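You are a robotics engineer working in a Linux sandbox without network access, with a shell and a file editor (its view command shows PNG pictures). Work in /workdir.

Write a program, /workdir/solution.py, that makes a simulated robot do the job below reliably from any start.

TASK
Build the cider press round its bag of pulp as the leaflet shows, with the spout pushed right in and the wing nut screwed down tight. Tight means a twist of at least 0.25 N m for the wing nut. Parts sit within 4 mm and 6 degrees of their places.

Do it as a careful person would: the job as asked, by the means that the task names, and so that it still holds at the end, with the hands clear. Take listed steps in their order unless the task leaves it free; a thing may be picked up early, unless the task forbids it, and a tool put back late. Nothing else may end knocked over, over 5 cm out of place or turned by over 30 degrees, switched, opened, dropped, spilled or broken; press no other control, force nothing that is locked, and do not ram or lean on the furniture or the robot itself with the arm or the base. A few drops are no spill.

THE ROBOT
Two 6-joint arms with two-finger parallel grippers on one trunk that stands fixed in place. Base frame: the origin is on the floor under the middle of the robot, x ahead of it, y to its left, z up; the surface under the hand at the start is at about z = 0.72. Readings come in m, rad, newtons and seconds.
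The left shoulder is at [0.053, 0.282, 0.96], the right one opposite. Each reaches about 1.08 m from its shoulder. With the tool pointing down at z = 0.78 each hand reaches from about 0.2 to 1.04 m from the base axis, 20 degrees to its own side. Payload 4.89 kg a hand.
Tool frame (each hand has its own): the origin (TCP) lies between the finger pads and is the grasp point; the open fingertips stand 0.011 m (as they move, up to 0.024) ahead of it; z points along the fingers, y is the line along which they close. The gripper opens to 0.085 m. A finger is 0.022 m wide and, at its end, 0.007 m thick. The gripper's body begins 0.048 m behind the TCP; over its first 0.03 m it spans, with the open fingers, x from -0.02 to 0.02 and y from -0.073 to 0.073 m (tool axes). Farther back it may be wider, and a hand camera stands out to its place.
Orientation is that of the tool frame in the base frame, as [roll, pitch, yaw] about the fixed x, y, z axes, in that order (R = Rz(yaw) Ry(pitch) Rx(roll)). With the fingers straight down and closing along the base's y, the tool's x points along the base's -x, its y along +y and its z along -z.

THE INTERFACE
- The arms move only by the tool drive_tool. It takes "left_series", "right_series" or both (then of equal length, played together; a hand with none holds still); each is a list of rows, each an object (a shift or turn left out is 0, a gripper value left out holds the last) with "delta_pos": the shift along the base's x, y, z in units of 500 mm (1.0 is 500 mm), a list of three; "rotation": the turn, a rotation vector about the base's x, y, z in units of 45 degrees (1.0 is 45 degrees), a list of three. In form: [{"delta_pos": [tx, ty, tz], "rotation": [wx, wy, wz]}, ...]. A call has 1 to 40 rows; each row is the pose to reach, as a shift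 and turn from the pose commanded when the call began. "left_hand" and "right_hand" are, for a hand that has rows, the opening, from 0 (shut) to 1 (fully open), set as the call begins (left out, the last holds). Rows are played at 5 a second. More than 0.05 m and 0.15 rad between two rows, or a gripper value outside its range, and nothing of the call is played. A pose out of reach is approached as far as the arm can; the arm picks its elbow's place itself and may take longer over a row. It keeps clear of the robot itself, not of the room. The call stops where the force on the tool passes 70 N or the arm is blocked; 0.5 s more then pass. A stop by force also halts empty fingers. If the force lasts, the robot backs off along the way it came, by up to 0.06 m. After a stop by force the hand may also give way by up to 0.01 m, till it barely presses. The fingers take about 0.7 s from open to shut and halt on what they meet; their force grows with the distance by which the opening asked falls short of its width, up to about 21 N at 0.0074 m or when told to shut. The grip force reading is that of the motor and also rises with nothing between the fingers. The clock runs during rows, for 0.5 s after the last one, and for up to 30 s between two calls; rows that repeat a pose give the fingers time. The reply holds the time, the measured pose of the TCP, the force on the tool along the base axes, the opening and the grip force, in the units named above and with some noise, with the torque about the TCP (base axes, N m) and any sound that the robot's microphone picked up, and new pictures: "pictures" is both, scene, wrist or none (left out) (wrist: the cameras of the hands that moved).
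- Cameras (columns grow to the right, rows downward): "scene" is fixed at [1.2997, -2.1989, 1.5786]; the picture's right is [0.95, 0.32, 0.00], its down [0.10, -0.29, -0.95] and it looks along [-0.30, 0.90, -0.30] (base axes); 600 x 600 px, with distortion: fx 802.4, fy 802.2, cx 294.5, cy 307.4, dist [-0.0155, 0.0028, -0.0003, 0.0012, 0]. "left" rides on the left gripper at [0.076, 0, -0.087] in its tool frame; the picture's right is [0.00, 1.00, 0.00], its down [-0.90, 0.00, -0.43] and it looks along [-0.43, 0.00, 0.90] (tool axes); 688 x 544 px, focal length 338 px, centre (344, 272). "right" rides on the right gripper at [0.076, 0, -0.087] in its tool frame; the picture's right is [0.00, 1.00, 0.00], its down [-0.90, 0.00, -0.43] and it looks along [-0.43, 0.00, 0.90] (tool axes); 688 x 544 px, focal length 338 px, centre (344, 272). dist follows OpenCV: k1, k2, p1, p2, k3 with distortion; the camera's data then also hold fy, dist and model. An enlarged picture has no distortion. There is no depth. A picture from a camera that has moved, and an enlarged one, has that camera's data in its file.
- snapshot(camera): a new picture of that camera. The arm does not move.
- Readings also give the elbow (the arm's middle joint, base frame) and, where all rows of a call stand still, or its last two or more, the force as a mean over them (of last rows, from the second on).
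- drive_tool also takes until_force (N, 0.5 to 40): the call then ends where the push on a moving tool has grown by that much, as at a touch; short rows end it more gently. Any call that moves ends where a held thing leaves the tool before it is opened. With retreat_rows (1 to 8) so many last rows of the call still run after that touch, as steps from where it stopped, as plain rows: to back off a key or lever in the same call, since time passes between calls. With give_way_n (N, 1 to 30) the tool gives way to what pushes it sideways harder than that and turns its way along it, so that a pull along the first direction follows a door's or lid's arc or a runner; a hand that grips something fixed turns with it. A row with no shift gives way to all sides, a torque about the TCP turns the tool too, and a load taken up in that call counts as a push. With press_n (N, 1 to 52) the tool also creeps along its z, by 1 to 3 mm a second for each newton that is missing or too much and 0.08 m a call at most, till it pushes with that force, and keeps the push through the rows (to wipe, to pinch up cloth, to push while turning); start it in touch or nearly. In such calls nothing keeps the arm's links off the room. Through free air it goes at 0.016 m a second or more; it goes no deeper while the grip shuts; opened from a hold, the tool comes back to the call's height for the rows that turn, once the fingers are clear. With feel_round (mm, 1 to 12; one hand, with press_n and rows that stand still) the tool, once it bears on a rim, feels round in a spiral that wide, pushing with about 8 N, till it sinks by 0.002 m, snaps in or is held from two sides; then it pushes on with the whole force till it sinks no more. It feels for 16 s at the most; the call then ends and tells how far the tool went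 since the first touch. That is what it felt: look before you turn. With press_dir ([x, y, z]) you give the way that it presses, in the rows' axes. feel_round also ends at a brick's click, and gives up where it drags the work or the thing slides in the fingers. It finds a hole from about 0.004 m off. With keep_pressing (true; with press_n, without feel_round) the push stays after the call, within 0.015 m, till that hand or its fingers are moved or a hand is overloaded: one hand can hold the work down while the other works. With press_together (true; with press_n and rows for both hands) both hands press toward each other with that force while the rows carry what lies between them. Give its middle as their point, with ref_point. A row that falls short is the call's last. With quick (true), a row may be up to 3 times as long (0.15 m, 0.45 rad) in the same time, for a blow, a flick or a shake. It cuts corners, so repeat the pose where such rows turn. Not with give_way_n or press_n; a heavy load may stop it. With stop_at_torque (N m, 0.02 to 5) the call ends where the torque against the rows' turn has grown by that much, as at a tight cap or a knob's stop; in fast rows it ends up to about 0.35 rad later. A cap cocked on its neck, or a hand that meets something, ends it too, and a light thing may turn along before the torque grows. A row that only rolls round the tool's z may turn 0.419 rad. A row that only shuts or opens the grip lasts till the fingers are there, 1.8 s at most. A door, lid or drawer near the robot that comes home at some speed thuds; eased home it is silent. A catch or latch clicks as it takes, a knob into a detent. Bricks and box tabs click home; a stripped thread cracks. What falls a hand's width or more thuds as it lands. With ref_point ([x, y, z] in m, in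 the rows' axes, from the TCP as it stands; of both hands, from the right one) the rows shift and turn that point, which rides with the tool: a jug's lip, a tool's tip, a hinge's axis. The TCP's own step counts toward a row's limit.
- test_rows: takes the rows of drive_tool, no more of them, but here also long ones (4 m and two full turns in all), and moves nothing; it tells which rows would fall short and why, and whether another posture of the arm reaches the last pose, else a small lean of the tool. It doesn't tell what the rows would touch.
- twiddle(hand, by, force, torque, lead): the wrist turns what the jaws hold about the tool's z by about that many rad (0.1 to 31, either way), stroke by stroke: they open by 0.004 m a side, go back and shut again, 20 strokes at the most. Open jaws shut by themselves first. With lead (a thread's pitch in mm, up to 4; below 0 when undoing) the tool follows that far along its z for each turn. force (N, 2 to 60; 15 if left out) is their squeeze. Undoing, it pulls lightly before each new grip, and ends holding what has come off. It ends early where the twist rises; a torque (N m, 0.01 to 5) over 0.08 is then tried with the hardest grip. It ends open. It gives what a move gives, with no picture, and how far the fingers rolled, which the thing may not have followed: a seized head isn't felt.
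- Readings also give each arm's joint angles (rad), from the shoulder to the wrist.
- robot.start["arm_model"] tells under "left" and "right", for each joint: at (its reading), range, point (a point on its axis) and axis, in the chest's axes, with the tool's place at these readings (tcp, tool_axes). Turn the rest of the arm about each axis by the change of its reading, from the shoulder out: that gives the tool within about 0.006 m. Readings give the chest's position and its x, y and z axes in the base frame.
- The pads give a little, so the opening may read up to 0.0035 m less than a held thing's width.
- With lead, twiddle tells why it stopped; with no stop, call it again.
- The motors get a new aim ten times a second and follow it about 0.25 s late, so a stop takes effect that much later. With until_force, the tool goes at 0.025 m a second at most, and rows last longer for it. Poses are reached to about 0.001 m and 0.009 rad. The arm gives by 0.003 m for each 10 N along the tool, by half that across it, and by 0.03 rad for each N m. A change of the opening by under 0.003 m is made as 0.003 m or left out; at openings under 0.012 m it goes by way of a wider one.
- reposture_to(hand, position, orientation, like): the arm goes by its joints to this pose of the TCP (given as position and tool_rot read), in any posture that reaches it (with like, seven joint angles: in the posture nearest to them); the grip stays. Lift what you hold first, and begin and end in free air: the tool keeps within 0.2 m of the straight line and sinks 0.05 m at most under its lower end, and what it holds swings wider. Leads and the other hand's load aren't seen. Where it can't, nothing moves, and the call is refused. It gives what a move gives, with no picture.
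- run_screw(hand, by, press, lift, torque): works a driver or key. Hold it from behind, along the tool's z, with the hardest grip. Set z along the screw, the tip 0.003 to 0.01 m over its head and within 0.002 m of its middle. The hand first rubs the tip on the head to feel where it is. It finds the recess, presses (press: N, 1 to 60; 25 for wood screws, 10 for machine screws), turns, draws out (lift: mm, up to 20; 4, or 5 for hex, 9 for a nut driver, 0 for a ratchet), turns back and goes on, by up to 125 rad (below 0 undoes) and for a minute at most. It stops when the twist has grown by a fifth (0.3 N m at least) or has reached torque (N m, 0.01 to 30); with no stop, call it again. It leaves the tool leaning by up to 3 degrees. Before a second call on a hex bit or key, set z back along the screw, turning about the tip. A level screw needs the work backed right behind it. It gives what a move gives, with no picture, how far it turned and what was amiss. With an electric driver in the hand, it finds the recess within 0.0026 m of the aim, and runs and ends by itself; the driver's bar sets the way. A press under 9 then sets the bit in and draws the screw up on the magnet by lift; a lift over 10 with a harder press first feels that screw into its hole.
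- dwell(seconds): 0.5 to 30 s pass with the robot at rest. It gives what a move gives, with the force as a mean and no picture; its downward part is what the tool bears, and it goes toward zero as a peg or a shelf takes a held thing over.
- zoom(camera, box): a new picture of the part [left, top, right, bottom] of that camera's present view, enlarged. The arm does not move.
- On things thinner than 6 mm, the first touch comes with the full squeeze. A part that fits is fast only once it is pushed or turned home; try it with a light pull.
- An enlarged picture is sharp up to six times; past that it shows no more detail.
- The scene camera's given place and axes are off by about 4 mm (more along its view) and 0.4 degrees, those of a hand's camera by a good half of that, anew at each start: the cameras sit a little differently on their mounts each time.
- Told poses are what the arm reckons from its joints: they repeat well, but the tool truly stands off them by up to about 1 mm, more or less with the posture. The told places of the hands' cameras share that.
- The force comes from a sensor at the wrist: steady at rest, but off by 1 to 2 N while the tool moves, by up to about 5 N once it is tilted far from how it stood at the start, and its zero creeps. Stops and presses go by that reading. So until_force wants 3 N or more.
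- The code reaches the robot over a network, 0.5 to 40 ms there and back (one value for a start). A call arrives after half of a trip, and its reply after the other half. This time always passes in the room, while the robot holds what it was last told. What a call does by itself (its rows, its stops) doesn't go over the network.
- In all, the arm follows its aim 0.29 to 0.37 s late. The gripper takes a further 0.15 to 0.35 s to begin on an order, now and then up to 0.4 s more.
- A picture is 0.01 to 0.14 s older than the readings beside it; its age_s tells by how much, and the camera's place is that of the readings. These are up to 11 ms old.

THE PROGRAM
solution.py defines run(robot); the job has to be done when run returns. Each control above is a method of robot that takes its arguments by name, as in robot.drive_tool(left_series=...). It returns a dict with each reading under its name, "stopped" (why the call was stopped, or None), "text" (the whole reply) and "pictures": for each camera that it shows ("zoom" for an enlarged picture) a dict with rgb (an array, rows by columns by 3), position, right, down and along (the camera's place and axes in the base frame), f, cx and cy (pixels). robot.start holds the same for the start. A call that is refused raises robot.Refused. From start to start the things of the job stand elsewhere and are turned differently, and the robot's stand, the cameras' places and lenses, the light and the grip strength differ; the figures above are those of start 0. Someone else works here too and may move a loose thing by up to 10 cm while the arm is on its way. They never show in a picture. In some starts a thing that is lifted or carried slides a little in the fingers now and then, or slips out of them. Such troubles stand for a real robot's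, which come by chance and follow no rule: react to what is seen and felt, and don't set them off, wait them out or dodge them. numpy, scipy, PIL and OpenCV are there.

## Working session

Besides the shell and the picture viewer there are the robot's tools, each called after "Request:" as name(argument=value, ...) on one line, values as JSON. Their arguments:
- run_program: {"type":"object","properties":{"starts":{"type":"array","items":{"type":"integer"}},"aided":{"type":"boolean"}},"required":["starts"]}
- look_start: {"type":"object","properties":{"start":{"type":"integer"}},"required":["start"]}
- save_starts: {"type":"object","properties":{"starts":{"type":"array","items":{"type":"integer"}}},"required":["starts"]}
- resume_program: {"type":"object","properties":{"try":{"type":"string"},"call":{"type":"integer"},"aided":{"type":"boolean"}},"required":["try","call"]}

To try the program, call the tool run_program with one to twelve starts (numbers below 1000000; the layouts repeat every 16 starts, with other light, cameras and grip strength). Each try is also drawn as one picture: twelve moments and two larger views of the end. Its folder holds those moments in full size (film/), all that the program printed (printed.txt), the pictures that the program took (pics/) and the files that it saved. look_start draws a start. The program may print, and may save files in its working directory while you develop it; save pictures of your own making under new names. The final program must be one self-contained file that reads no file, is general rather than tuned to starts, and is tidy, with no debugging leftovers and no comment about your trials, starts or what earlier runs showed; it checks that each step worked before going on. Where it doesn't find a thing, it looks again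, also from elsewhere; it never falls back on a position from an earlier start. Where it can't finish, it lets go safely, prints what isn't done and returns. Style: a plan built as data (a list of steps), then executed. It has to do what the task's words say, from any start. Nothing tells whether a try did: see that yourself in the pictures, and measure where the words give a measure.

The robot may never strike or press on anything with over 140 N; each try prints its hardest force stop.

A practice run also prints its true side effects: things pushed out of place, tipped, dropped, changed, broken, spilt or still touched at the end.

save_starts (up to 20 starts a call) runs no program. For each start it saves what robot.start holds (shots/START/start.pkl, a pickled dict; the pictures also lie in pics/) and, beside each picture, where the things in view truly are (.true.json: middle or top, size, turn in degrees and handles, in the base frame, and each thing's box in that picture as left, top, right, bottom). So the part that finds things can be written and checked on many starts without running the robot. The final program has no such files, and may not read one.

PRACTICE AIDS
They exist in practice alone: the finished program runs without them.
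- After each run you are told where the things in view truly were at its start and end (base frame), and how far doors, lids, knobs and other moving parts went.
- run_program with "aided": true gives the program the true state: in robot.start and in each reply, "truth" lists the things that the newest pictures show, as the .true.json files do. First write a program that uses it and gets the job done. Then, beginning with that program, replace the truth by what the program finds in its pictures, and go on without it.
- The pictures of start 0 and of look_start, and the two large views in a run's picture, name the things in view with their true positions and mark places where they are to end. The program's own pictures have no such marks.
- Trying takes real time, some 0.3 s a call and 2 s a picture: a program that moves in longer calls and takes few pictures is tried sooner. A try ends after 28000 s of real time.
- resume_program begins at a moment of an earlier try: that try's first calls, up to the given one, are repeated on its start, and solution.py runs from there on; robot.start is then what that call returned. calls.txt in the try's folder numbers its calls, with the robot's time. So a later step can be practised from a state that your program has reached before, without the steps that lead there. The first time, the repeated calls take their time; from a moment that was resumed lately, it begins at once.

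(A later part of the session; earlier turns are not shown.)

```bash
cd /workdir && cat src/45_kinds.py src/50_bench.py
```

```text
# ---------------------------------------------------------------------------------------------
# How each kind of thing is seen and held
# ---------------------------------------------------------------------------------------------

PAD = 0.008
ANY_TURN = np.arange(24) * np.pi / 12
TILTS = (0.0, 0.25, -0.25, 0.5, -0.5)


@dataclass(eq=False)
class Kind:
    name: str
    shape: Shape                # all that is fitted
    outer: Shape                # what a search looks for
    marks: Optional[Shape]      # what shows the turn of a round thing
    columns: np.ndarray         # its bulk as upright cylinders: x, y, top, radius
    turns: Sequence             # the turns that leave it the same
    width: float = 0.0          # between the fingers on it
    opening: float = 0.0        # between the fingers on their way to it
    grips: Sequence = ()        # tool poses in its frame, the best first
    held: Optional[Shape] = None    # what shows of it in the fingers, if not its shape
    sag: float = 0.003          # how far it may tip against the fingers
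    solid: Optional[Shape] = None   # what shows of it when it lies anyhow
    reversible: bool = False    # whether it is the same upside down

    @property
    def radius(self):
        return (norm(self.columns[:, :2], axis=1) + self.columns[:, 3]).max()

    @property
    def height(self):
        return self.shape.outline[:, 2].max()

    @property
    def middle(self):
        return np.array([0, 0, self.height / 2])

    @property
    def size(self):
        return norm(self.solid.outline[:, :3] - self.middle, axis=1).max()


def grip_at(x, height, width, yaw=0.0, tilt=0.0):
    """The tool's pose in a part's frame, with the lowest corner of the fingertips at that height."""
    pad_height = height + PAD * np.cos(tilt) + 0.011 * abs(np.sin(tilt))
    return shift(x, 0, pad_height) @ turn(z=yaw) @ turn(y=tilt) @ DOWN @ shift(z=PAD - fingertip(width))


def ring_kind(name, shape, columns, width, tips, tilts=TILTS, **more):
    return Kind(name, shape, shape, None, np.array(columns), ANY_TURN, width, width + 0.016,
                [grip_at(0, tips, width, tilt=tilt) for tilt in tilts], **more)


THE_PAN = Kind('pan', PAN, RIM, SOCKET,
               np.array([(0, 0, RIM_HEIGHT, RIM_RADIUS), (0, 0, BAG_HEIGHT, 0.066), (0, 0, SPINDLE_HEIGHT, 0.008),
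                         *grid([0.121, 0.134], [-0.0105, 0.0, 0.0105], [RIM_HEIGHT], [0.007])]), [0.0],
               SOCKET_WIDTH, 0.052, [grip_at(0.131, RIM_HEIGHT - 0.014, SOCKET_WIDTH, yaw) for yaw in (0, np.pi)])
THE_LEAFLET = Kind('leaflet', LEAFLET, LEAFLET, None,
                   np.vstack([grid([-0.613 * top], span(0.2, 0.025), [top + 0.015], [0.02])
                              for top in np.arange(0.02, 0.26, 0.028)]), [0.0])
A_RACK = Kind('rack', RACK, RACK, None, grid([-0.027, 0.027], span(0.093, 0.031), [RACK_HEIGHT], [0.024]),
              [0.0, np.pi])
A_STAVE = Kind('stave', STAVE_TOP, STAVE_TOP, None, grid([0], [-0.0085, 0, 0.0085], [STAVE_LENGTH], [0.0055]),
               [0.0, np.pi], STAVE_THICKNESS, 0.030,
               [grip_at(0, STAVE_LENGTH - 0.018, STAVE_THICKNESS, np.pi / 2)], HELD_STAVE,
               solid=SOLID_STAVE, reversible=True)
THE_SPOUT = Kind('spout', SPOUT, SPOUT, None, grid([-0.021, 0, 0.021], [0], [SPOUT_HEIGHT], [0.013]),
                 [0.0], SPOUT_WIDTH, 0.038,
                 [grip_at(-0.0095, 0.0025, SPOUT_WIDTH, yaw, tilt) for tilt in TILTS[:3] for yaw in (0, np.pi)],
                 solid=SOLID_SPOUT)
THE_HOOP = Kind('hoop', HOOP, BAND, TABS,
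                np.vstack([np.c_[dots(0.079, HOOP_HEIGHT, 40), np.full(40, 0.008)],
                           grid([-TAB_RADIUS, TAB_RADIUS], [-0.01, 0, 0.01], [TAB_TOP], [0.004])]),
                [0.0, np.pi], 0.004, 0.024,
                [grip_at(TAB_RADIUS, HOOP_HEIGHT + 0.002, 0.004, yaw) for yaw in (np.pi / 2, -np.pi / 2)],
                sag=0.05, solid=SOLID_HOOP)
THE_PLATE = ring_kind('plate', PLATE, [(0, 0, 0.014, 0.0667), (0, 0, PLATE_HEIGHT, 0.023)], 0.046, 0.017,
                      (0.55, -0.55), solid=SOLID_PLATE)
THE_BLOCK = ring_kind('block', BLOCK, [(0, 0, BLOCK_HEIGHT, 0.027)], 0.054, 0.007, solid=SOLID_BLOCK, reversible=True)
THE_WASHER = ring_kind('washer', WASHER, [(0, 0, WASHER_HEIGHT, 0.021)], 0.042, 0.003,
                       solid=SOLID_WASHER, reversible=True)
THE_NUT = Kind('wing nut', NUT, HUB, WINGS,
               np.array([(0, 0, NUT_HEIGHT, 0.018), *grid(span(0.04, 0.01), [0], [0.036], [0.006])]),
               [0.0, np.pi], 0.036, 0.05,
               [grip_at(0, 0.005, 0.036, yaw, tilt) for tilt in TILTS for yaw in (0.0, 0.35, -0.35, 0.7, -0.7)],
               solid=SOLID_NUT)
LOOSE_PARTS = (THE_HOOP, THE_PLATE, THE_NUT, THE_BLOCK, THE_WASHER, THE_SPOUT)


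class Thing:
    """A thing on the table, in a hand (its pose in the tool's frame) or built in (in the pan's frame)."""

    def __init__(self, kind, pose):
        self.kind, self.pose, self.tries = kind, pose, []

    def outline(self, frame=np.eye(4)):
        return apply(frame @ self.pose, self.kind.shape.outline[:, :3])

    def underside(self, frames):
        """The middles and the radius of level discs that cover it from below, in each of the frames."""
        if self.kind.shape.solid:
            return apply(frames @ self.pose, self.kind.columns[:, :3]).reshape(-1, 3), 0.002
        return (frames @ self.pose)[:, :3, 3], self.kind.radius


def shows_socket(picture, pan):
    return picture.support(SOCKET, pan, 0.0015) > 0.5


def settled(picture, kind, guess, doubt, find_turn=False):
    """The pose of an upright thing that is within doubt of the guess."""
    pose = guess
    for half in (doubt, doubt / 4) if doubt > 0.008 else (doubt,):
        step = max(half / 6, 0.001)
        if kind.marks is None and len(kind.turns) <= 2:
            pose = picture.best(kind.shape, nearby(pose, half, step, 0.12, 0.03), step)
        else:
            pose = picture.best(kind.outer, nearby(pose, half, step), step)
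    if find_turn and kind.marks is not None:
        turned = picture.best(kind.marks, turned_copies(picture.fit(kind.outer, pose), 0.02), 0.0015)
        turned = picture.fit(kind.shape, turned, reaches=(0.002, 0.0012, 0.0008))
        return turned if kind is not THE_PAN or shows_socket(picture, turned) else picture.fit(kind.outer, pose)
    if find_turn and len(kind.turns) == 1:
        ends = [picture.fit(kind.shape, pose @ turn(z=angle)) for angle in (0, np.pi)]
        pose = picture.best(kind.shape, np.array(ends), 0.0005)
    return picture.fit(kind.shape, pose, reaches=(0.002, 0.0012, 0.0008))


def slid_stave(picture, pads, pose):
    """The pose of a held stave, from the edges that cross a line along its middle in the picture."""
    eye = (inv(pads) @ picture.camera)[:3, 3] * (1, 0, 1)
    rays = np.arange(0.0, 1.0, 0.002)
    middle = eye + 0.2 * np.c_[-np.sin(rays), 0 * rays, np.cos(rays)]
    pixels = picture.project(apply(pads, middle[:, None] + grid([0], span(0.003, 0.0005), [0])))
    profile = np.sqrt(picture.sampled(pixels).mean(1))
    change = np.roll(profile, -2, 0) - np.roll(profile, 2, 0)
    edge = norm(change - median_filter(change, (15, 1)), axis=1) * picture.shows(pixels[:, 0], 10)
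    slides = grid(span(0.008, 0.0004), [0], span(0.012, 0.0008), [0], span(0.3, 0.005), [0])
    corners = apply(twist(slides), apply(inv(pads) @ pose, STAVE_CORNERS)) - eye
    angles = np.arctan2(-corners[..., 0], corners[..., 2])
    # The narrow side, between the first two corners, has no edge across it.
    crossed = np.interp(angles[:, :2] + (0.01, -0.01), rays, np.cumsum(np.maximum(edge - 1, 0)))
    merit = (np.interp(angles, rays, edge / (edge + 1)) @ (1.5, 1, 1, 1) - np.minimum(np.diff(crossed)[:, 0], 1)
             - 0.12 * np.log1p(norm(slides / (0.001, 1, 0.001, 1, 0.008, 1), axis=1) ** 2))
    return pads @ twist(slides[merit.argmax()]) @ inv(pads) @ pose


def in_fingers(picture, kind, tool, gripped):
    """The pose of a held thing, which may have slid or tipped since it was gripped."""
    shape, pads = kind.held or kind.shape, tool @ shift(z=fingertip(kind.width) - PAD)
    freedom = np.array([0.001, 0.0005, 0.001, kind.sag, 0.02, 0.01])
    reaches = (0.004, 0.002, 0.001) if kind is THE_HOOP else (0.0015, 0.001, 0.0005)
    if kind is A_STAVE:
        pose = slid_stave(picture, pads, tool @ gripped)
        pose = picture.fit(shape, pose, freedom * (0.01, 1, 0.01, 1, 0.01, 0.1), reaches[1:], pads, 0.0005)
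        log('fingers', kind.name, picture.support(shape, pose, 0.0006), 0.0, *[six(inv(pads) @ pose @ inv(tool @ gripped) @ pads)] * 2)  #DEV
        return pose
    slid = kept = picture.fit(shape, tool @ gripped, freedom, reaches, pads, 0.0005)
    for reach, step, tip, tip_step in ((0.015, 0.0015, 0.6, 0.04), (0.0025, 0.0005, 0.04, 0.01)):
        slides = twist(grid(span(reach, step), [0], span(reach, step), [0], span(tip, tip_step), [0]))
        slid = picture.best(shape, pads @ slides @ inv(pads) @ slid, step)
    slid = picture.fit(shape, slid, freedom * (3, 1, 3, 1, 3, 1), reaches, pads, 0.0003)
    fits = picture.support(shape, kept, 0.0003), picture.support(shape, slid, 0.0003)
    log('fingers', kind.name, *fits, *[six(inv(pads) @ pose @ inv(tool @ gripped) @ pads) for pose in (kept, slid)])  #DEV
    return slid if fits[1] > 1.15 * fits[0] else kept


def likeness(picture, kind, pose):
    """From 0 to 1, how well the picture bears out a loose thing at that pose."""
    if kind is THE_PAN:
        return picture.support(RIM, pose, 0.002) * shows_socket(picture, pose)
    return picture.support(kind.outer, pose, 0.0006) * picture.colour_match(kind.outer, pose, True)


# ---------------------------------------------------------------------------------------------
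# The table: where things are, and how the hands get about over them
# ---------------------------------------------------------------------------------------------

LOOKOUTS = [(0.58, -0.33), (0.58, 0.2), (0.42, -0.25), (0.66, -0.1), (0.42, 0.15), (0.7, -0.55), (0.7, 0.4)]
WORK_AREA = np.arange(0.28, 1.04, 0.004), np.arange(-0.84, 0.64, 0.004)
LEAFLET_LOOKOUTS = [(0.45, -0.3), (0.53, -0.38), (0.45, 0.3), (0.53, 0.38)]
ARM_SPACING = 0.065
# How far the middle of a way may be shifted ahead and to the arm's own side.
DETOURS = [(0.0, 0.0), (0.08, 0.08), (0.12, 0.0), (0.0, 0.12), (-0.08, 0.08), (-0.1, 0.0)]
# Turn about the upright from the arm's bearing, lean towards the shoulder and lean to the side.
CALIBRATION_VIEWS = [(-2.1, 0.1, 0.0), (-1.0, 0.35, 0.25), (0.1, -0.1, -0.15), (1.2, 0.35, -0.25), (2.2, 0.1, 0.15)]


def fence_line(start):
    """The y of the fence, from the table's edge in the first picture; if that is not clear, close by the arm."""
    data = start['pictures']['left']
    edges = shift(start['left_position'][0], 0, NOMINAL_TABLE) @ twist(grid([0], np.arange(0.42, 0.9, 0.004), *[[0]] * 4))
    scores = Picture(data, table_tint(data['rgb'])).scores(TABLE_END, edges, 0.004, loose=True)
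    return edges[scores.argmax() if scores.max() > 0.25 else 0, 1, 3] + FENCE_GAP


class Bench:
    """What is known of the things on the table, and safe ways between them."""

    def __init__(self, robot):
        self.robot = robot
        self.fence = fence_line(robot.start)
        self.hands = [Hand(robot, side, self.fence) for side in ('left', 'right')]
        self.table = NOMINAL_TABLE
        self.things, self.built, self.fallen, self.fumbles = [], [], [], []
        self.ground = self.last_seen = None

    def known(self, kind):
        return [thing for thing in self.things if thing.kind is kind]

    def missing(self, kind):
        """Whether a part of that kind has to be looked for; one that is known to lie fallen can wait to the last."""
        present = self.things + self.built + [hand.load for hand in self.hands if hand.load is not None]
        present += self.fallen if self.known(kind) else []
        return sum(thing.kind.name == kind.name for thing in present) < (POCKET_COUNT if kind is A_STAVE else 1)

    @property
    def pan(self):
        return self.known(THE_PAN)[0]

    def other(self, hand):
        return self.hands[hand is self.hands[0]]

    def nearest_hand(self, place):
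        return min(self.hands, key=lambda hand: (hand.load is not None, norm(hand.base[:2] - place[:2])))

    def columns(self, ignore=()):
        columns = [moved_balls(thing.pose, thing.kind.columns)
                   for thing in self.things + self.fallen if thing not in ignore]
        columns += [moved_balls(self.pan.pose @ thing.pose, thing.kind.columns)
                    for thing in self.built if thing not in ignore]
        return np.vstack([np.empty((0, 4))] + columns)

    def gaps(self, points, radius=0.0, ignore=()):
        """How far level discs of that radius round the points are from the nearest thing or the fence."""
        columns = self.columns(ignore)
        across = cdist(points[:, :2], columns[:, :2]) - columns[:, 3] - radius
        gaps = np.hypot(np.maximum(across, 0), np.maximum(points[:, 2:] - columns[:, 2], 0)).min(1, initial=1.0)
        return np.minimum(gaps, self.fence - points[:, 1] - np.ravel(radius))

    def room(self, tools, width, load=None, ignore=()):
        """The least gap between the things and a gripper, with its load, at these tool poses."""
        tools = np.array(tools)
        balls = moved_balls(tools, gripper_balls(width))
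        room = (self.gaps(balls[:, :3], ignore=ignore) - balls[:, 3]).min()
        if load is not None:
            room = min(room, self.gaps(*load.underside(tools), ignore).min())
        return room

    def arm_room(self, hand, tools):
        """The least gap between the arm's links and the things or the table, at these tool poses."""
        # The upper arm has to work close to the leaflet, so it gets no margin beyond the leaflet's own.
        balls = np.vstack([hand.links(tool, upper_arm=0.02) for tool in tools])
        return (np.minimum(self.gaps(balls[:, :3]), balls[:, 2] - self.table) - balls[:, 3]).min()

    @staticmethod
    def apart(first, second):
        """The gap between two bodies given as balls."""
        return (cdist(first[:, :3], second[:, :3]) - first[:, 3:] - second[:, 3]).min()

    def route(self, hand, target, width=None):
        """The corners of a free way up, over and down to the target, as high as the reach allows, or None."""
        opening = hand.width if width is None else max(width, hand.width)
        needed = min(0.012, self.room([hand.aim, target], opening, hand.load) - 0.002)
        needed_by_arm = min(0.0, self.arm_room(hand, [hand.aim, target]) - 0.005)
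        hanging = 0.03 if hand.load is None else max(0.03, target[2, 3] - hand.load.outline(target)[:, 2].min(),
                                                     hand.load.pose[2, 3])
        bystander = self.other(hand).body(self.other(hand).aim)
        spacing = min(ARM_SPACING, self.apart(hand.body(hand.aim), bystander)) - 0.01
        heights = self.table + hanging + np.arange(SPINDLE_HEIGHT + 0.04, 0.0, -0.03)
        for turned, (ahead, outward), height in product((0.5, 0.0, 0.99), DETOURS, heights):
            corners = [hand.raised(hand.aim, height), hand.raised(target, height), target]
            if (turned, ahead, outward) != (0.5, 0.0, 0.0):
                across = hand.way(*corners[:2])
                middle = across[len(across) // 2][:3, 3] + (ahead, outward * np.sign(hand.base[1]), 0)
                corners.insert(1, pose_of(across[int(len(across) * turned)][:3, :3], middle))
            poses = hand.path(corners, 0.015)
            if (self.room(poses, opening, hand.load) > needed and hand.ease(*poses[1::3]) > -0.1
                    and self.arm_room(hand, poses[1::3]) > needed_by_arm
                    and all(self.apart(hand.body(pose), bystander) > spacing for pose in poses[1::3])):
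                return corners
        return None

    def travel(self, hand, target, width=None, alone=True):
        """Take the hand to the target; alone parks the other hand first."""
        other = self.other(hand)
        if alone and norm(other.aim[:3, 3] - other.home[:3, 3]) > 0.02:
            if self.route(other, other.home) is None:
                self.travel(hand, hand.home, alone=False)
            self.travel(other, other.home, alone=False)
        corners = self.route(hand, target, width)
        if corners is None:
            raise Setback(f'there is no free way for the {hand.side} hand')
        hand.move(*corners, width=width)

    def park(self):
        inner = min(self.hands, key=lambda hand: hand.aim[0, 3])
        self.travel(inner, inner.home)

    def find_leaflet(self):
        """Find the leaflet, so that the hands can keep off it."""
        for x, y in LEAFLET_LOOKOUTS:
            hand, side = self.nearest_hand(np.array([x, y])), np.sign(y)
            self.travel(hand, shift(x, y, self.table + 0.55) @ turn(z=side * np.pi / 2) @ DOWN, FULL_OPENING)
            picture = hand.look()
            poses = nearby(shift(x, y + side * 0.22, self.table), 0.28, 0.008, 0.2, 0.04)
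            likely = poses[np.argsort(-picture.scores(LEAFLET, poses, 0.005))[:60:4]]
            pose = max((picture.fit(LEAFLET, guess, reaches=(0.008, 0.004, 0.002)) for guess in likely),
                       key=lambda pose: picture.support(LEAFLET, pose, 0.003))
            log('leaflet', picture.support(LEAFLET, pose, 0.003), six(pose))  #DEV
            mark(picture, LEAFLET, pose, 'leaflet')  #DEV
            if picture.support(LEAFLET, pose, 0.003) > 0.6:
                return self.things.append(Thing(THE_LEAFLET, pose))
        raise Setback('the leaflet could not be found')

    def survey(self, *kinds):
        """Find things of these kinds afresh, from one lookout after another."""
        old = [thing for thing in self.things if thing.kind in kinds]
        wanted = list(kinds) + [A_RACK] * (A_RACK in kinds)
        for x, y in LOOKOUTS:
            hand = self.nearest_hand(np.array([x, y]))
            lookout = hand.raised(shift(x, y, self.table) @ DOWN, self.table + 0.5)
            if norm(lookout[:2, 3] - (x, y)) > 0.15:
                continue
            self.travel(hand, lookout, None if hand.load else FULL_OPENING)
            picture = hand.look()
            for kind in list(wanted):
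                thing = self.spot(hand, picture, kind, old)
                if thing is not None:
                    self.things = [kept for kept in self.things if kept.kind is not kind or kept not in old]
                    self.things.append(thing)
                    wanted.remove(kind)
            if not wanted:
                return
        raise Setback('the ' + ' and the '.join(kind.name for kind in wanted) + ' could not be found')

    def spot(self, hand, picture, kind, ignore):
        """Search the picture for a thing of that kind, and confirm it in an enlarged picture."""
        places = grid(*WORK_AREA, [self.table])
        places = places[picture.shows(picture.project(places), 10) & (places[:, 1] < self.fence - FENCE_GAP)]
        turn_step = None if kind.marks is not None or len(kind.turns) > 2 else 0.007 / kind.radius
        taken = [thing for thing in self.things if thing not in ignore]
        for thing in taken:
            for x, y, _, radius in moved_balls(thing.pose, thing.kind.columns):
                places = places[np.hypot(places[:, 0] - x, places[:, 1] - y) > radius + 0.008]
        for merit, guess in sorted(search(picture, kind.outer, places, turn_step), key=lambda found: -found[0]):
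            thing = Thing(kind, guess)
            if merit < 0.3 or not picture.shows(picture.project(thing.outline())).all():
                continue
            close = hand.look(apply(guess, np.vstack([dots(kind.radius, 0.0), dots(kind.radius, kind.height)])))
            thing.pose = settled(close, kind, guess, 0.004, find_turn=True)
            log('spot', kind.name, hand.side, merit, likeness(close, kind, thing.pose), close.colour_match(kind.outer, thing.pose, True), close.support(kind.shape, thing.pose), six(thing.pose))  #DEV
            mark(close, kind.shape, thing.pose, kind.name)  #DEV
            if likeness(close, kind, thing.pose) > {THE_PAN: 0.33, THE_SPOUT: 0.7}.get(kind, 0.45):
                return thing
        return None

    @staticmethod
    def viewpoint(hand, place, distance, yaw, lean_in, lean_aside):
        """A tool pose that points at the place, leaning in further if the reach demands it, or None."""
        centre = shift(*place) @ turn(z=hand.bearing(shift(*place)))
        views = (centre @ turn(lean_aside, -lean_in - more) @ turn(z=yaw) @ DOWN
                 @ shift(-0.01, 0, -distance / np.cos(lean_in + more) ** 0.5) for more in np.arange(0, 0.6, 0.05))
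        return next((view for view in views if hand.ease(view) > 0.1), None)

    def pan_view(self, hand, yaw=0.0, lean_in=0.1, lean_aside=0.0):
        """A tool pose from which the whole pan shows above the fingers."""
        return self.viewpoint(hand, self.pan.pose[:3, 3] + (0, 0, RIM_HEIGHT), 0.25, yaw, lean_in, lean_aside)

    def view_pan(self, hand):
        """Look at the pan from above, and search for it if it is not where it was."""
        for _ in range(3):
            self.travel(hand, self.pan_view(hand), None if hand.load else FULL_OPENING)
            picture = hand.look(apply(self.pan.pose, dots(0.17, RIM_HEIGHT, 16)))
            pose = settled(picture, THE_PAN, self.pan.pose, 0.02, find_turn=True)
            log('view pan', hand.side, picture.support(RIM, pose, 0.0015), six(pose, self.pan.pose))  #DEV
            mark(picture, PAN, pose, 'view')  #DEV
            if picture.support(RIM, pose, 0.0015) > 0.45:
                self.pan.pose = pose
                return
            self.survey(THE_PAN)
        raise Setback('the pan cannot be made out')

    def calibrate(self, hand):
        """Find how the camera truly sits on the hand, from views of the pan at several turns and leans."""
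        pictures, edges = [], []
        for view in (self.pan_view(hand, *angles) for angles in CALIBRATION_VIEWS):
            if view is None:
                continue
            self.travel(hand, view, FULL_OPENING)
            picture = hand.look(apply(self.pan.pose, dots(0.15, RIM_HEIGHT, 16)))
            offsets = grid(span(0.016, 0.002), span(0.016, 0.002), span(0.012, 0.004), [0], [0], [0])
            pose = picture.best(PAN, self.pan.pose @ twist(offsets), 0.0015)
            pose = picture.fit(RIM, pose, [0.01, 0.01, 0.004, 0.004, 0.004, 1e-5])
            pose = picture.best(PAN, turned_copies(pose, 0.01, 0.08), 0.001)
            pose = picture.fit(PAN, pose, [0.01, 0.01, 0.004, 0.006, 0.006, 0.1], (0.002, 0.001, 0.0007))
            log('cal view', hand.side, picture.support(RIM, pose), picture.support(PAN, pose), six(pose, self.pan.pose))  #DEV
            in_view = picture.support(RIM, pose) > 0.3
            if in_view:
                pictures.append(picture)
                edges.append(picture.edges(PAN, pose, 0.0007))
        if len(pictures) < 3:
            raise Setback('the pan is not where it was')
        # The unknowns, in units of their likely sizes: the mount, the pan, and the arm's error at each view.
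        sizes = np.array([[0.003] * 3 + [0.005] * 3, [0.02, 0.02, 0.001, 1e-4, 1e-4, 0.1]]
                         + [[0.0002] * 3 + [0.0005] * 3] * len(pictures))
        level = shift(z=self.table - self.pan.pose[2, 3]) @ self.pan.pose

        def errors(unknowns):
            mount, moved, *strays = twist(unknowns.reshape(-1, 6) * sizes)
            misfits = [picture.misfit(found, level @ moved, picture.told @ stray @ mount)
                       for picture, found, stray in zip(pictures, edges, strays)]
            return np.concatenate([softened(np.concatenate(misfits), 0.7), unknowns])

        unknowns = least_squares(errors, np.zeros(sizes.size), max_nfev=40).x.reshape(-1, 6)
        log('cal', hand.side, unknowns[:2] * sizes[:2] * 1000, 'strays', abs(unknowns[2:]).max(0))  #DEV
        if abs(unknowns[2:]).max() > 10:
            raise Setback(f'the views of the {hand.side} camera do not agree')
        hand.correction, moved = twist(unknowns[:2] * sizes[:2])
        self.table += moved[2, 3] / 2
        self.pan.pose = shift(*(level @ moved)[:2, 3], self.table) @ turn(z=heading(level @ moved))
        if not in_view:
            self.view_pan(hand)

    def count_staves(self):
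        """Find the racks afresh, and the staves that stand in them."""
        self.survey(A_RACK)
        staves = []
        for rack in self.known(A_RACK):
            hand = self.nearest_hand(rack.pose[:3, 3])
            self.travel(hand, hand.raised(shift(*rack.pose[:3, 3]) @ DOWN, self.table + 0.33), FULL_OPENING)
            picture = hand.look(apply(rack.pose, grid([-0.06, 0.06], [-0.13, 0.13], [0.0, 0.13])))
            rack.pose = settled(picture, A_RACK, rack.pose, 0.024)
            options = []
            for pose in (rack.pose, rack.pose @ turn(z=np.pi)):
                guesses = [nearby(pose @ shift(x, y, RACK_FLOOR), 0.004, 0.0005) for x, y in RACK_SLOTS]
                slots = [picture.fit(STAVE_TOP, picture.best(STAVE_TOP, poses, 0.0005), reaches=(0.001, 0.0008))
                         for poses in guesses]
                log('slots', [round(float(picture.support(STAVE_TOP, slot)), 2) for slot in slots])  #DEV
                options.append((pose, [slot for slot in slots if picture.support(STAVE_TOP, slot) > 0.4]))
            rack.pose, slots = max(options, key=lambda option: len(option[1]))
            mark(picture, STAVE_TOP, slots[0] if slots else rack.pose, 'staves')  #DEV
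            staves += [Thing(A_STAVE, slot) for slot in slots]
        self.things = [thing for thing in self.things if thing.kind is not A_STAVE] + staves
```

```bash
cd /workdir && cat src/60_handling.py
```

```text
# ---------------------------------------------------------------------------------------------
# Taking things up and setting them down
# ---------------------------------------------------------------------------------------------

HOVER = 0.07
# Shifts to try, one after another, where a part lands on the edge of its seat.
NUDGES = [(0, 0), (0, 0), (0.0015, 0), (-0.0015, 0), (0, 0.0015), (0, -0.0015)]
Choice = namedtuple('Choice', 'rating hand grip pose')


def best_of(choices):
    return max(choices, key=lambda choice: choice.rating)


def anywhere(hand, grip):
    """The rating of a hand and grip for a thing that has no particular place to go."""
    return np.inf


class Handler(Bench):
    """Chooses hands and grips, and watches what they hold."""

    def rating(self, hand, tools, width, rise, ignore=()):
        """Above 0 where the hand can work at these tool poses, and above 1 where it can with ease."""
        room = self.room(tools, width, ignore=ignore)
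        ease = hand.ease(*tools, shift(z=rise) @ tools[0]) if room > 0 else -1
        if ease <= 0:
            return -1
        space = self.apart(hand.body(shift(z=rise) @ tools[0]), self.other(hand).parked) - ARM_SPACING
        least = min(ease / 0.25, room / 0.006, space / 0.06, (self.arm_room(hand, tools) - 0.005) / 0.02, 1)
        return least + 0.1 * min(ease, 1) + 3 * min(room, 0.03) if least > 0 else -1

    def best_turn(self, hand, kind, pose, grip, width, rise, ignore=()):
        """Of the turns that leave a thing at that pose the same, the one that suits this grip best."""
        poses = [pose @ turn(z=angle) for angle in kind.turns]
        return best_of(Choice(self.rating(hand, [pose @ grip], width, rise, ignore), hand, grip, pose)
                       for pose in poses)

    def best_pick(self, hand, thing, grip):
        return self.best_turn(hand, thing.kind, thing.pose, grip, thing.kind.opening, HOVER, [thing])

    def choose(self, thing, suits):
        """The hand and grip for a thing; suits(hand, grip) rates them for where it is going."""
        choices = []
        for grip in thing.kind.grips:
            for hand in self.hands:
                pick = self.best_pick(hand, thing, grip)
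                rating = min(pick.rating, suits(hand, grip)) if pick.rating > 0 else -1
                failures = sum(tried.hand is hand and tried.grip is grip for tried in thing.tries)
                choices.append(pick._replace(rating=rating * 0.2 ** failures))
            if best_of(choices).rating > 1:
                break
        return best_of(choices)

    def take(self, thing, choice):
        """Look at the thing from close by, grip it and lift it."""
        kind, hand, grip = thing.kind, choice.hand, choice.grip
        thing.tries.append(choice)
        self.last_seen = thing.pose[:3, 3]
        self.travel(hand, choice.pose @ grip @ shift(z=-HOVER), kind.opening)
        picture = hand.look(apply(choice.pose, np.vstack([kind.shape.outline[:, :3], dots(0.02, kind.height)])))
        pose = settled(picture, kind, choice.pose, 0.004)
        log('close', kind.name, picture.support(kind.outer, pose, 0.0006), six(pose, choice.pose))  #DEV
        mark(picture, kind.shape, pose, 'close ' + kind.name)  #DEV
        if picture.support(kind.outer, pose, 0.0006) < 0.4:
            self.things.remove(thing)
            raise Setback(f'the {kind.name} was not where it had been')
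        thing.pose = pose
        self.grasp(hand, thing, grip)
        self.things.remove(thing)
        self.lift(hand)

    def lift(self, hand):
        """Bring a thing just gripped off the table."""
        aside = self.way_out(hand)
        hand.move(shift(z=0.004) @ hand.aim, shift(*aside, 0.004) @ hand.aim, shift(*aside, 0.03) @ hand.aim, step=0.01)
        if not hand.holds():
            raise Setback(f'the {hand.load.kind.name} did not come up with the fingers')

    def grasp(self, hand, thing, grip):
        """From close above the thing, go down round it and shut the fingers."""
        tool = thing.pose @ grip
        hand.move(tool @ shift(z=-0.04))
        if hand.touch(tool, 6, 0.004):
            hand.move(tool @ shift(z=-HOVER))
            raise Setback(f'the fingers met something on their way to the {thing.kind.name}')
        hand.rest(0.0)
        ahead, _, deeper = (inv(hand.tool) @ tool)[:3, 3]
        hand.load = Thing(thing.kind, shift(ahead, 0, deeper) @ inv(grip))
        hand.gripped = hand.load.pose

    def way_out(self, hand):
        """The least level shift that brings a thing just gripped out from under the pan and its spout."""
        bulk = moved_balls(hand.tool @ hand.load.pose, hand.load.kind.columns)
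        below = [thing for thing in self.things if thing is not self.pan]
        shifts = grid(span(0.04, 0.005), span(0.04, 0.005), [0.0])
        for aside in shifts[np.argsort(norm(shifts, axis=1))]:
            if (self.gaps(bulk[:, :3] + aside, bulk[:, 3:], below).min() > 0.003 and not aside.any()
                    or self.gaps((bulk[:, :3] + aside) * (1, 1, 0), bulk[:, 3:]).min() > 0.005
                    and self.room([shift(*aside * share) @ hand.tool for share in (0.5, 1)], hand.width) > 0):
                return aside[:2]
        return np.zeros(2)

    def measure_load(self, hand):
        """See how the load lies in the fingers now."""
        kind, tool = hand.load.kind, hand.tool
        if not hand.holds():
            raise Setback(f'the {kind.name} is not in the fingers')
        outline = apply(hand.load.pose, (kind.held or kind.shape).outline[:, :3])
        picture = hand.look(apply(tool, np.vstack([outline + (0.02, 0, 0), outline - (0.02, 0, 0)])))
        pose = in_fingers(picture, kind, tool, hand.gripped)
        mark(picture, kind.held or kind.shape, pose, 'held ' + kind.name)  #DEV
        hand.load.pose = inv(tool) @ pose

    def measure_pan(self, hand):
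        """Bring the pan's place up to date from where the hand stands, unless the hoop hides it."""
        picture = hand.look(apply(self.pan.pose, dots(0.145, RIM_HEIGHT, 16)))
        pose = picture.fit(PAN, self.pan.pose, [0.002, 0.002, 1e-5, 1e-5, 1e-5, 0.01])
        log('pan', hand.side, picture.support(RIM, pose), picture.support(PAN, pose), six(pose, self.pan.pose))  #DEV
        mark(picture, PAN, pose, 'pan')  #DEV
        if picture.support(RIM, pose) > 0.2:
            self.pan.pose = pose
        elif not any(thing.kind is THE_HOOP for thing in self.built):
            raise Setback('the pan is not where it was')

    def lower(self, hand, seat, mouth):
        """Lower the load, slowly from mouth above its seat on; returns how far above the seat it stops."""
        target = seat @ inv(hand.load.pose)
        slow = shift(z=mouth + 0.006) @ target
        # The plate's long bore rubs on the spindle unless the hand gives way to it.
        guard = {'force': 9, 'give_way_n': 3} if hand.load.kind is THE_PLATE else {'force': 5}
        if hand.aim[2, 3] < slow[2, 3] + 0.003 or not hand.touch(slow, 5, 0.005):
            hand.touch(shift(z=-0.008) @ target, step=0.0015, **guard)
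        log('lower', hand.load.kind.name, six(hand.tool @ hand.load.pose, seat), hand.force)  #DEV
        return hand.tool[2, 3] - target[2, 3]

    def put_in(self, hand, seat, clear, mouth, play=0.005):
        """Bring the load over its seat in the pan and lower it to within play; all are heights above the seat."""
        self.travel(hand, shift(z=clear) @ self.pan.pose @ seat @ inv(hand.load.pose))
        for nudge in NUDGES:
            self.measure_load(hand)
            if hand.load.kind is not THE_PLATE:
                self.measure_pan(hand)
            place = self.pan.pose @ seat @ shift(*nudge)
            hand.move(shift(z=clear) @ place @ inv(hand.load.pose))
            if abs(self.lower(hand, place, mouth)) < play:
                return
            hand.move(shift(z=clear) @ place @ inv(hand.load.pose), step=0.02)
        raise Setback(f'the {hand.load.kind.name} does not go into its place')

    def let_go(self, hand, rise=HOVER):
        """Open the fingers a little and rise; returns the thing, with its pose in the base frame."""
        thing, hand.load = hand.load, None
        thing.pose = hand.tool @ thing.pose
        self.last_seen = thing.pose[:3, 3]
        hand.rest(thing.kind.width + 0.012)
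        hand.move(shift(z=rise) @ hand.aim, step=0.025)
        return thing

    def on_table(self, place):
        """Whether the place is about among those where things stood at first, and so safely on the table."""
        return cv2.pointPolygonTest(self.ground, tuple(place[:2]), True) > -0.02

    def free_places(self, radius):
        """Places with room for a thing of that radius among those on the table, the handiest for both arms first."""
        places = grid(WORK_AREA[0][::5], WORK_AREA[1][::5], [self.table])
        places = places[[self.on_table(place) for place in places]]
        gaps = self.gaps(places, radius)
        reach = cdist(places[:, :2], [hand.base[:2] for hand in self.hands]).max(1)
        order = np.argsort(np.maximum(reach, 0.7) - 2 * np.minimum(gaps, 0.06))
        return places[order[gaps[order] > 0.02]]

    def free_pose(self, hand):
        """Where this hand can set its load down."""
        kind, grip = hand.load.kind, inv(hand.load.pose)
        for place, angle in product(self.free_places(kind.radius), ANY_TURN[::3]):
            if self.rating(hand, [shift(*place) @ turn(z=angle) @ grip], kind.opening, HOVER) > 1:
                return shift(*place) @ turn(z=angle)
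        raise Setback(f'there is no free place for the {kind.name}')

    def put_on_table(self, hand, pose):
        self.travel(hand, shift(z=0.04) @ pose @ inv(hand.load.pose))
        self.measure_load(hand)
        hand.move(shift(z=0.03) @ pose @ inv(hand.load.pose))
        self.lower(hand, pose, 0.002)
        thing = self.let_go(hand)
        thing.pose = shift(*thing.pose[:2, 3], pose[2, 3]) @ turn(z=heading(thing.pose))
        self.things.append(thing)

    def ways_into_the_open(self, thing):
        """Level shifts, the shortest first, along which a thing can slide to where there is room round it."""
        points = apply(thing.pose, thing.kind.solid.outline[:, :3])

        def touching(way):
            return (self.gaps(points + way, ignore=[thing]) <= 0).sum()

        for length, bearing in product(np.arange(0.03, 0.22, 0.02), ANY_TURN):
            way = turn(z=bearing)[:3, 0] * length
            if (self.gaps(points + way, ignore=[thing]).min() > 0.03 and self.on_table((points + way).mean(0))
                    and all(touching(way * share) <= touching(0.0) for share in np.linspace(0.1, 0.9, 9))):
                yield way

    def drag_out(self, thing):
        """Draw a thing that is hemmed in into the open, with the shut fingertips pressed on top of it."""
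        kind = thing.kind
        top = apply(thing.pose, kind.solid.outline[:, :3])[:, 2].max()
        spots = sorted([kind.middle, *kind.solid.faces], key=lambda spot: norm(spot - kind.middle))
        hands = [hand for hand in self.hands if hand.load is None]
        stances = [turn(*lean) @ turn(z=yaw) @ DOWN @ shift(z=-fingertip(0))
                   for lean in [(0, 0), (0.3, 0), (-0.3, 0), (0, 0.3), (0, -0.3)] for yaw in ANY_TURN[::3]]
        ways = list(islice(self.ways_into_the_open(thing), 4))
        for spot, way, hand, stance in product(spots, ways, hands, stances):
            tool = shift(*apply(thing.pose, spot)[:2], top) @ stance
            if self.rating(hand, [shift(*way * share) @ tool for share in (0, 0.3, 0.6, 1)], 0.0, HOVER, [thing]) > 0:
                break
        else:
            raise Setback(f'no hand can get at the {kind.name}')
        log('NOTE drag', kind.name, hand.side, way, spot, six(stance @ inv(DOWN)))  #DEV
        self.travel(hand, shift(z=HOVER) @ tool, 0.0)
        hand.move(shift(z=0.015) @ tool)
        if hand.touch(shift(z=self.table + 0.002 - top) @ tool, 4):
            hand.play(hand.way(hand.aim, shift(*way) @ hand.aim, 0.006), press_n=5, press_dir=[0, 0, -1])
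            hand.aim = hand.tool
        self.last_seen = hand.tool[:3, 3]
        hand.move(shift(z=HOVER) @ hand.aim)

    def clear_round(self, thing):
        """Move aside a loose part that keeps the fingers from this thing, or else draw the thing out."""
        for part in sorted(self.things, key=lambda part: norm(part.pose[:2, 3] - thing.pose[:2, 3])):
            if part.kind in LOOSE_PARTS and 0 < norm(part.pose[:2, 3] - thing.pose[:2, 3]) < part.kind.radius + 0.1:
                pick = self.choose(part, anywhere)
                if pick.rating > 0:
                    log('NOTE clear', part.kind.name)  #DEV
                    self.take(part, pick)
                    return self.put_on_table(pick.hand, self.free_pose(pick.hand))
        self.last_seen = thing.pose[:3, 3]
        try:
            if thing.kind in LOOSE_PARTS:
                self.drag_out(thing)
        finally:
            self.things.remove(thing)
        raise Setback(f'the {thing.kind.name} was hemmed in')

    def pass_on(self, thing, suits):
        """Move a thing to a place on the table from where a hand can take it in a way that suits."""
        kind = thing.kind
        pick = self.choose(thing, anywhere)
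        if pick.rating <= 0:
            return self.clear_round(thing)
        takers = [(hand, grip) for grip in kind.grips for hand in self.hands if suits(hand, grip) > 0]
        if takers:
            for place, angle in product(self.free_places(kind.radius)[:40], ANY_TURN[::2]):
                there = Thing(kind, shift(*place) @ turn(z=angle))
                if (self.rating(pick.hand, [there.pose @ pick.grip], kind.opening, HOVER, [thing]) > 1
                        and any(self.best_pick(hand, there, grip).rating > 1 for hand, grip in takers)):
                    self.take(thing, pick)
                    return self.put_on_table(pick.hand, there.pose)
        raise Setback(f'no hand can bring the {kind.name} to its place')
```

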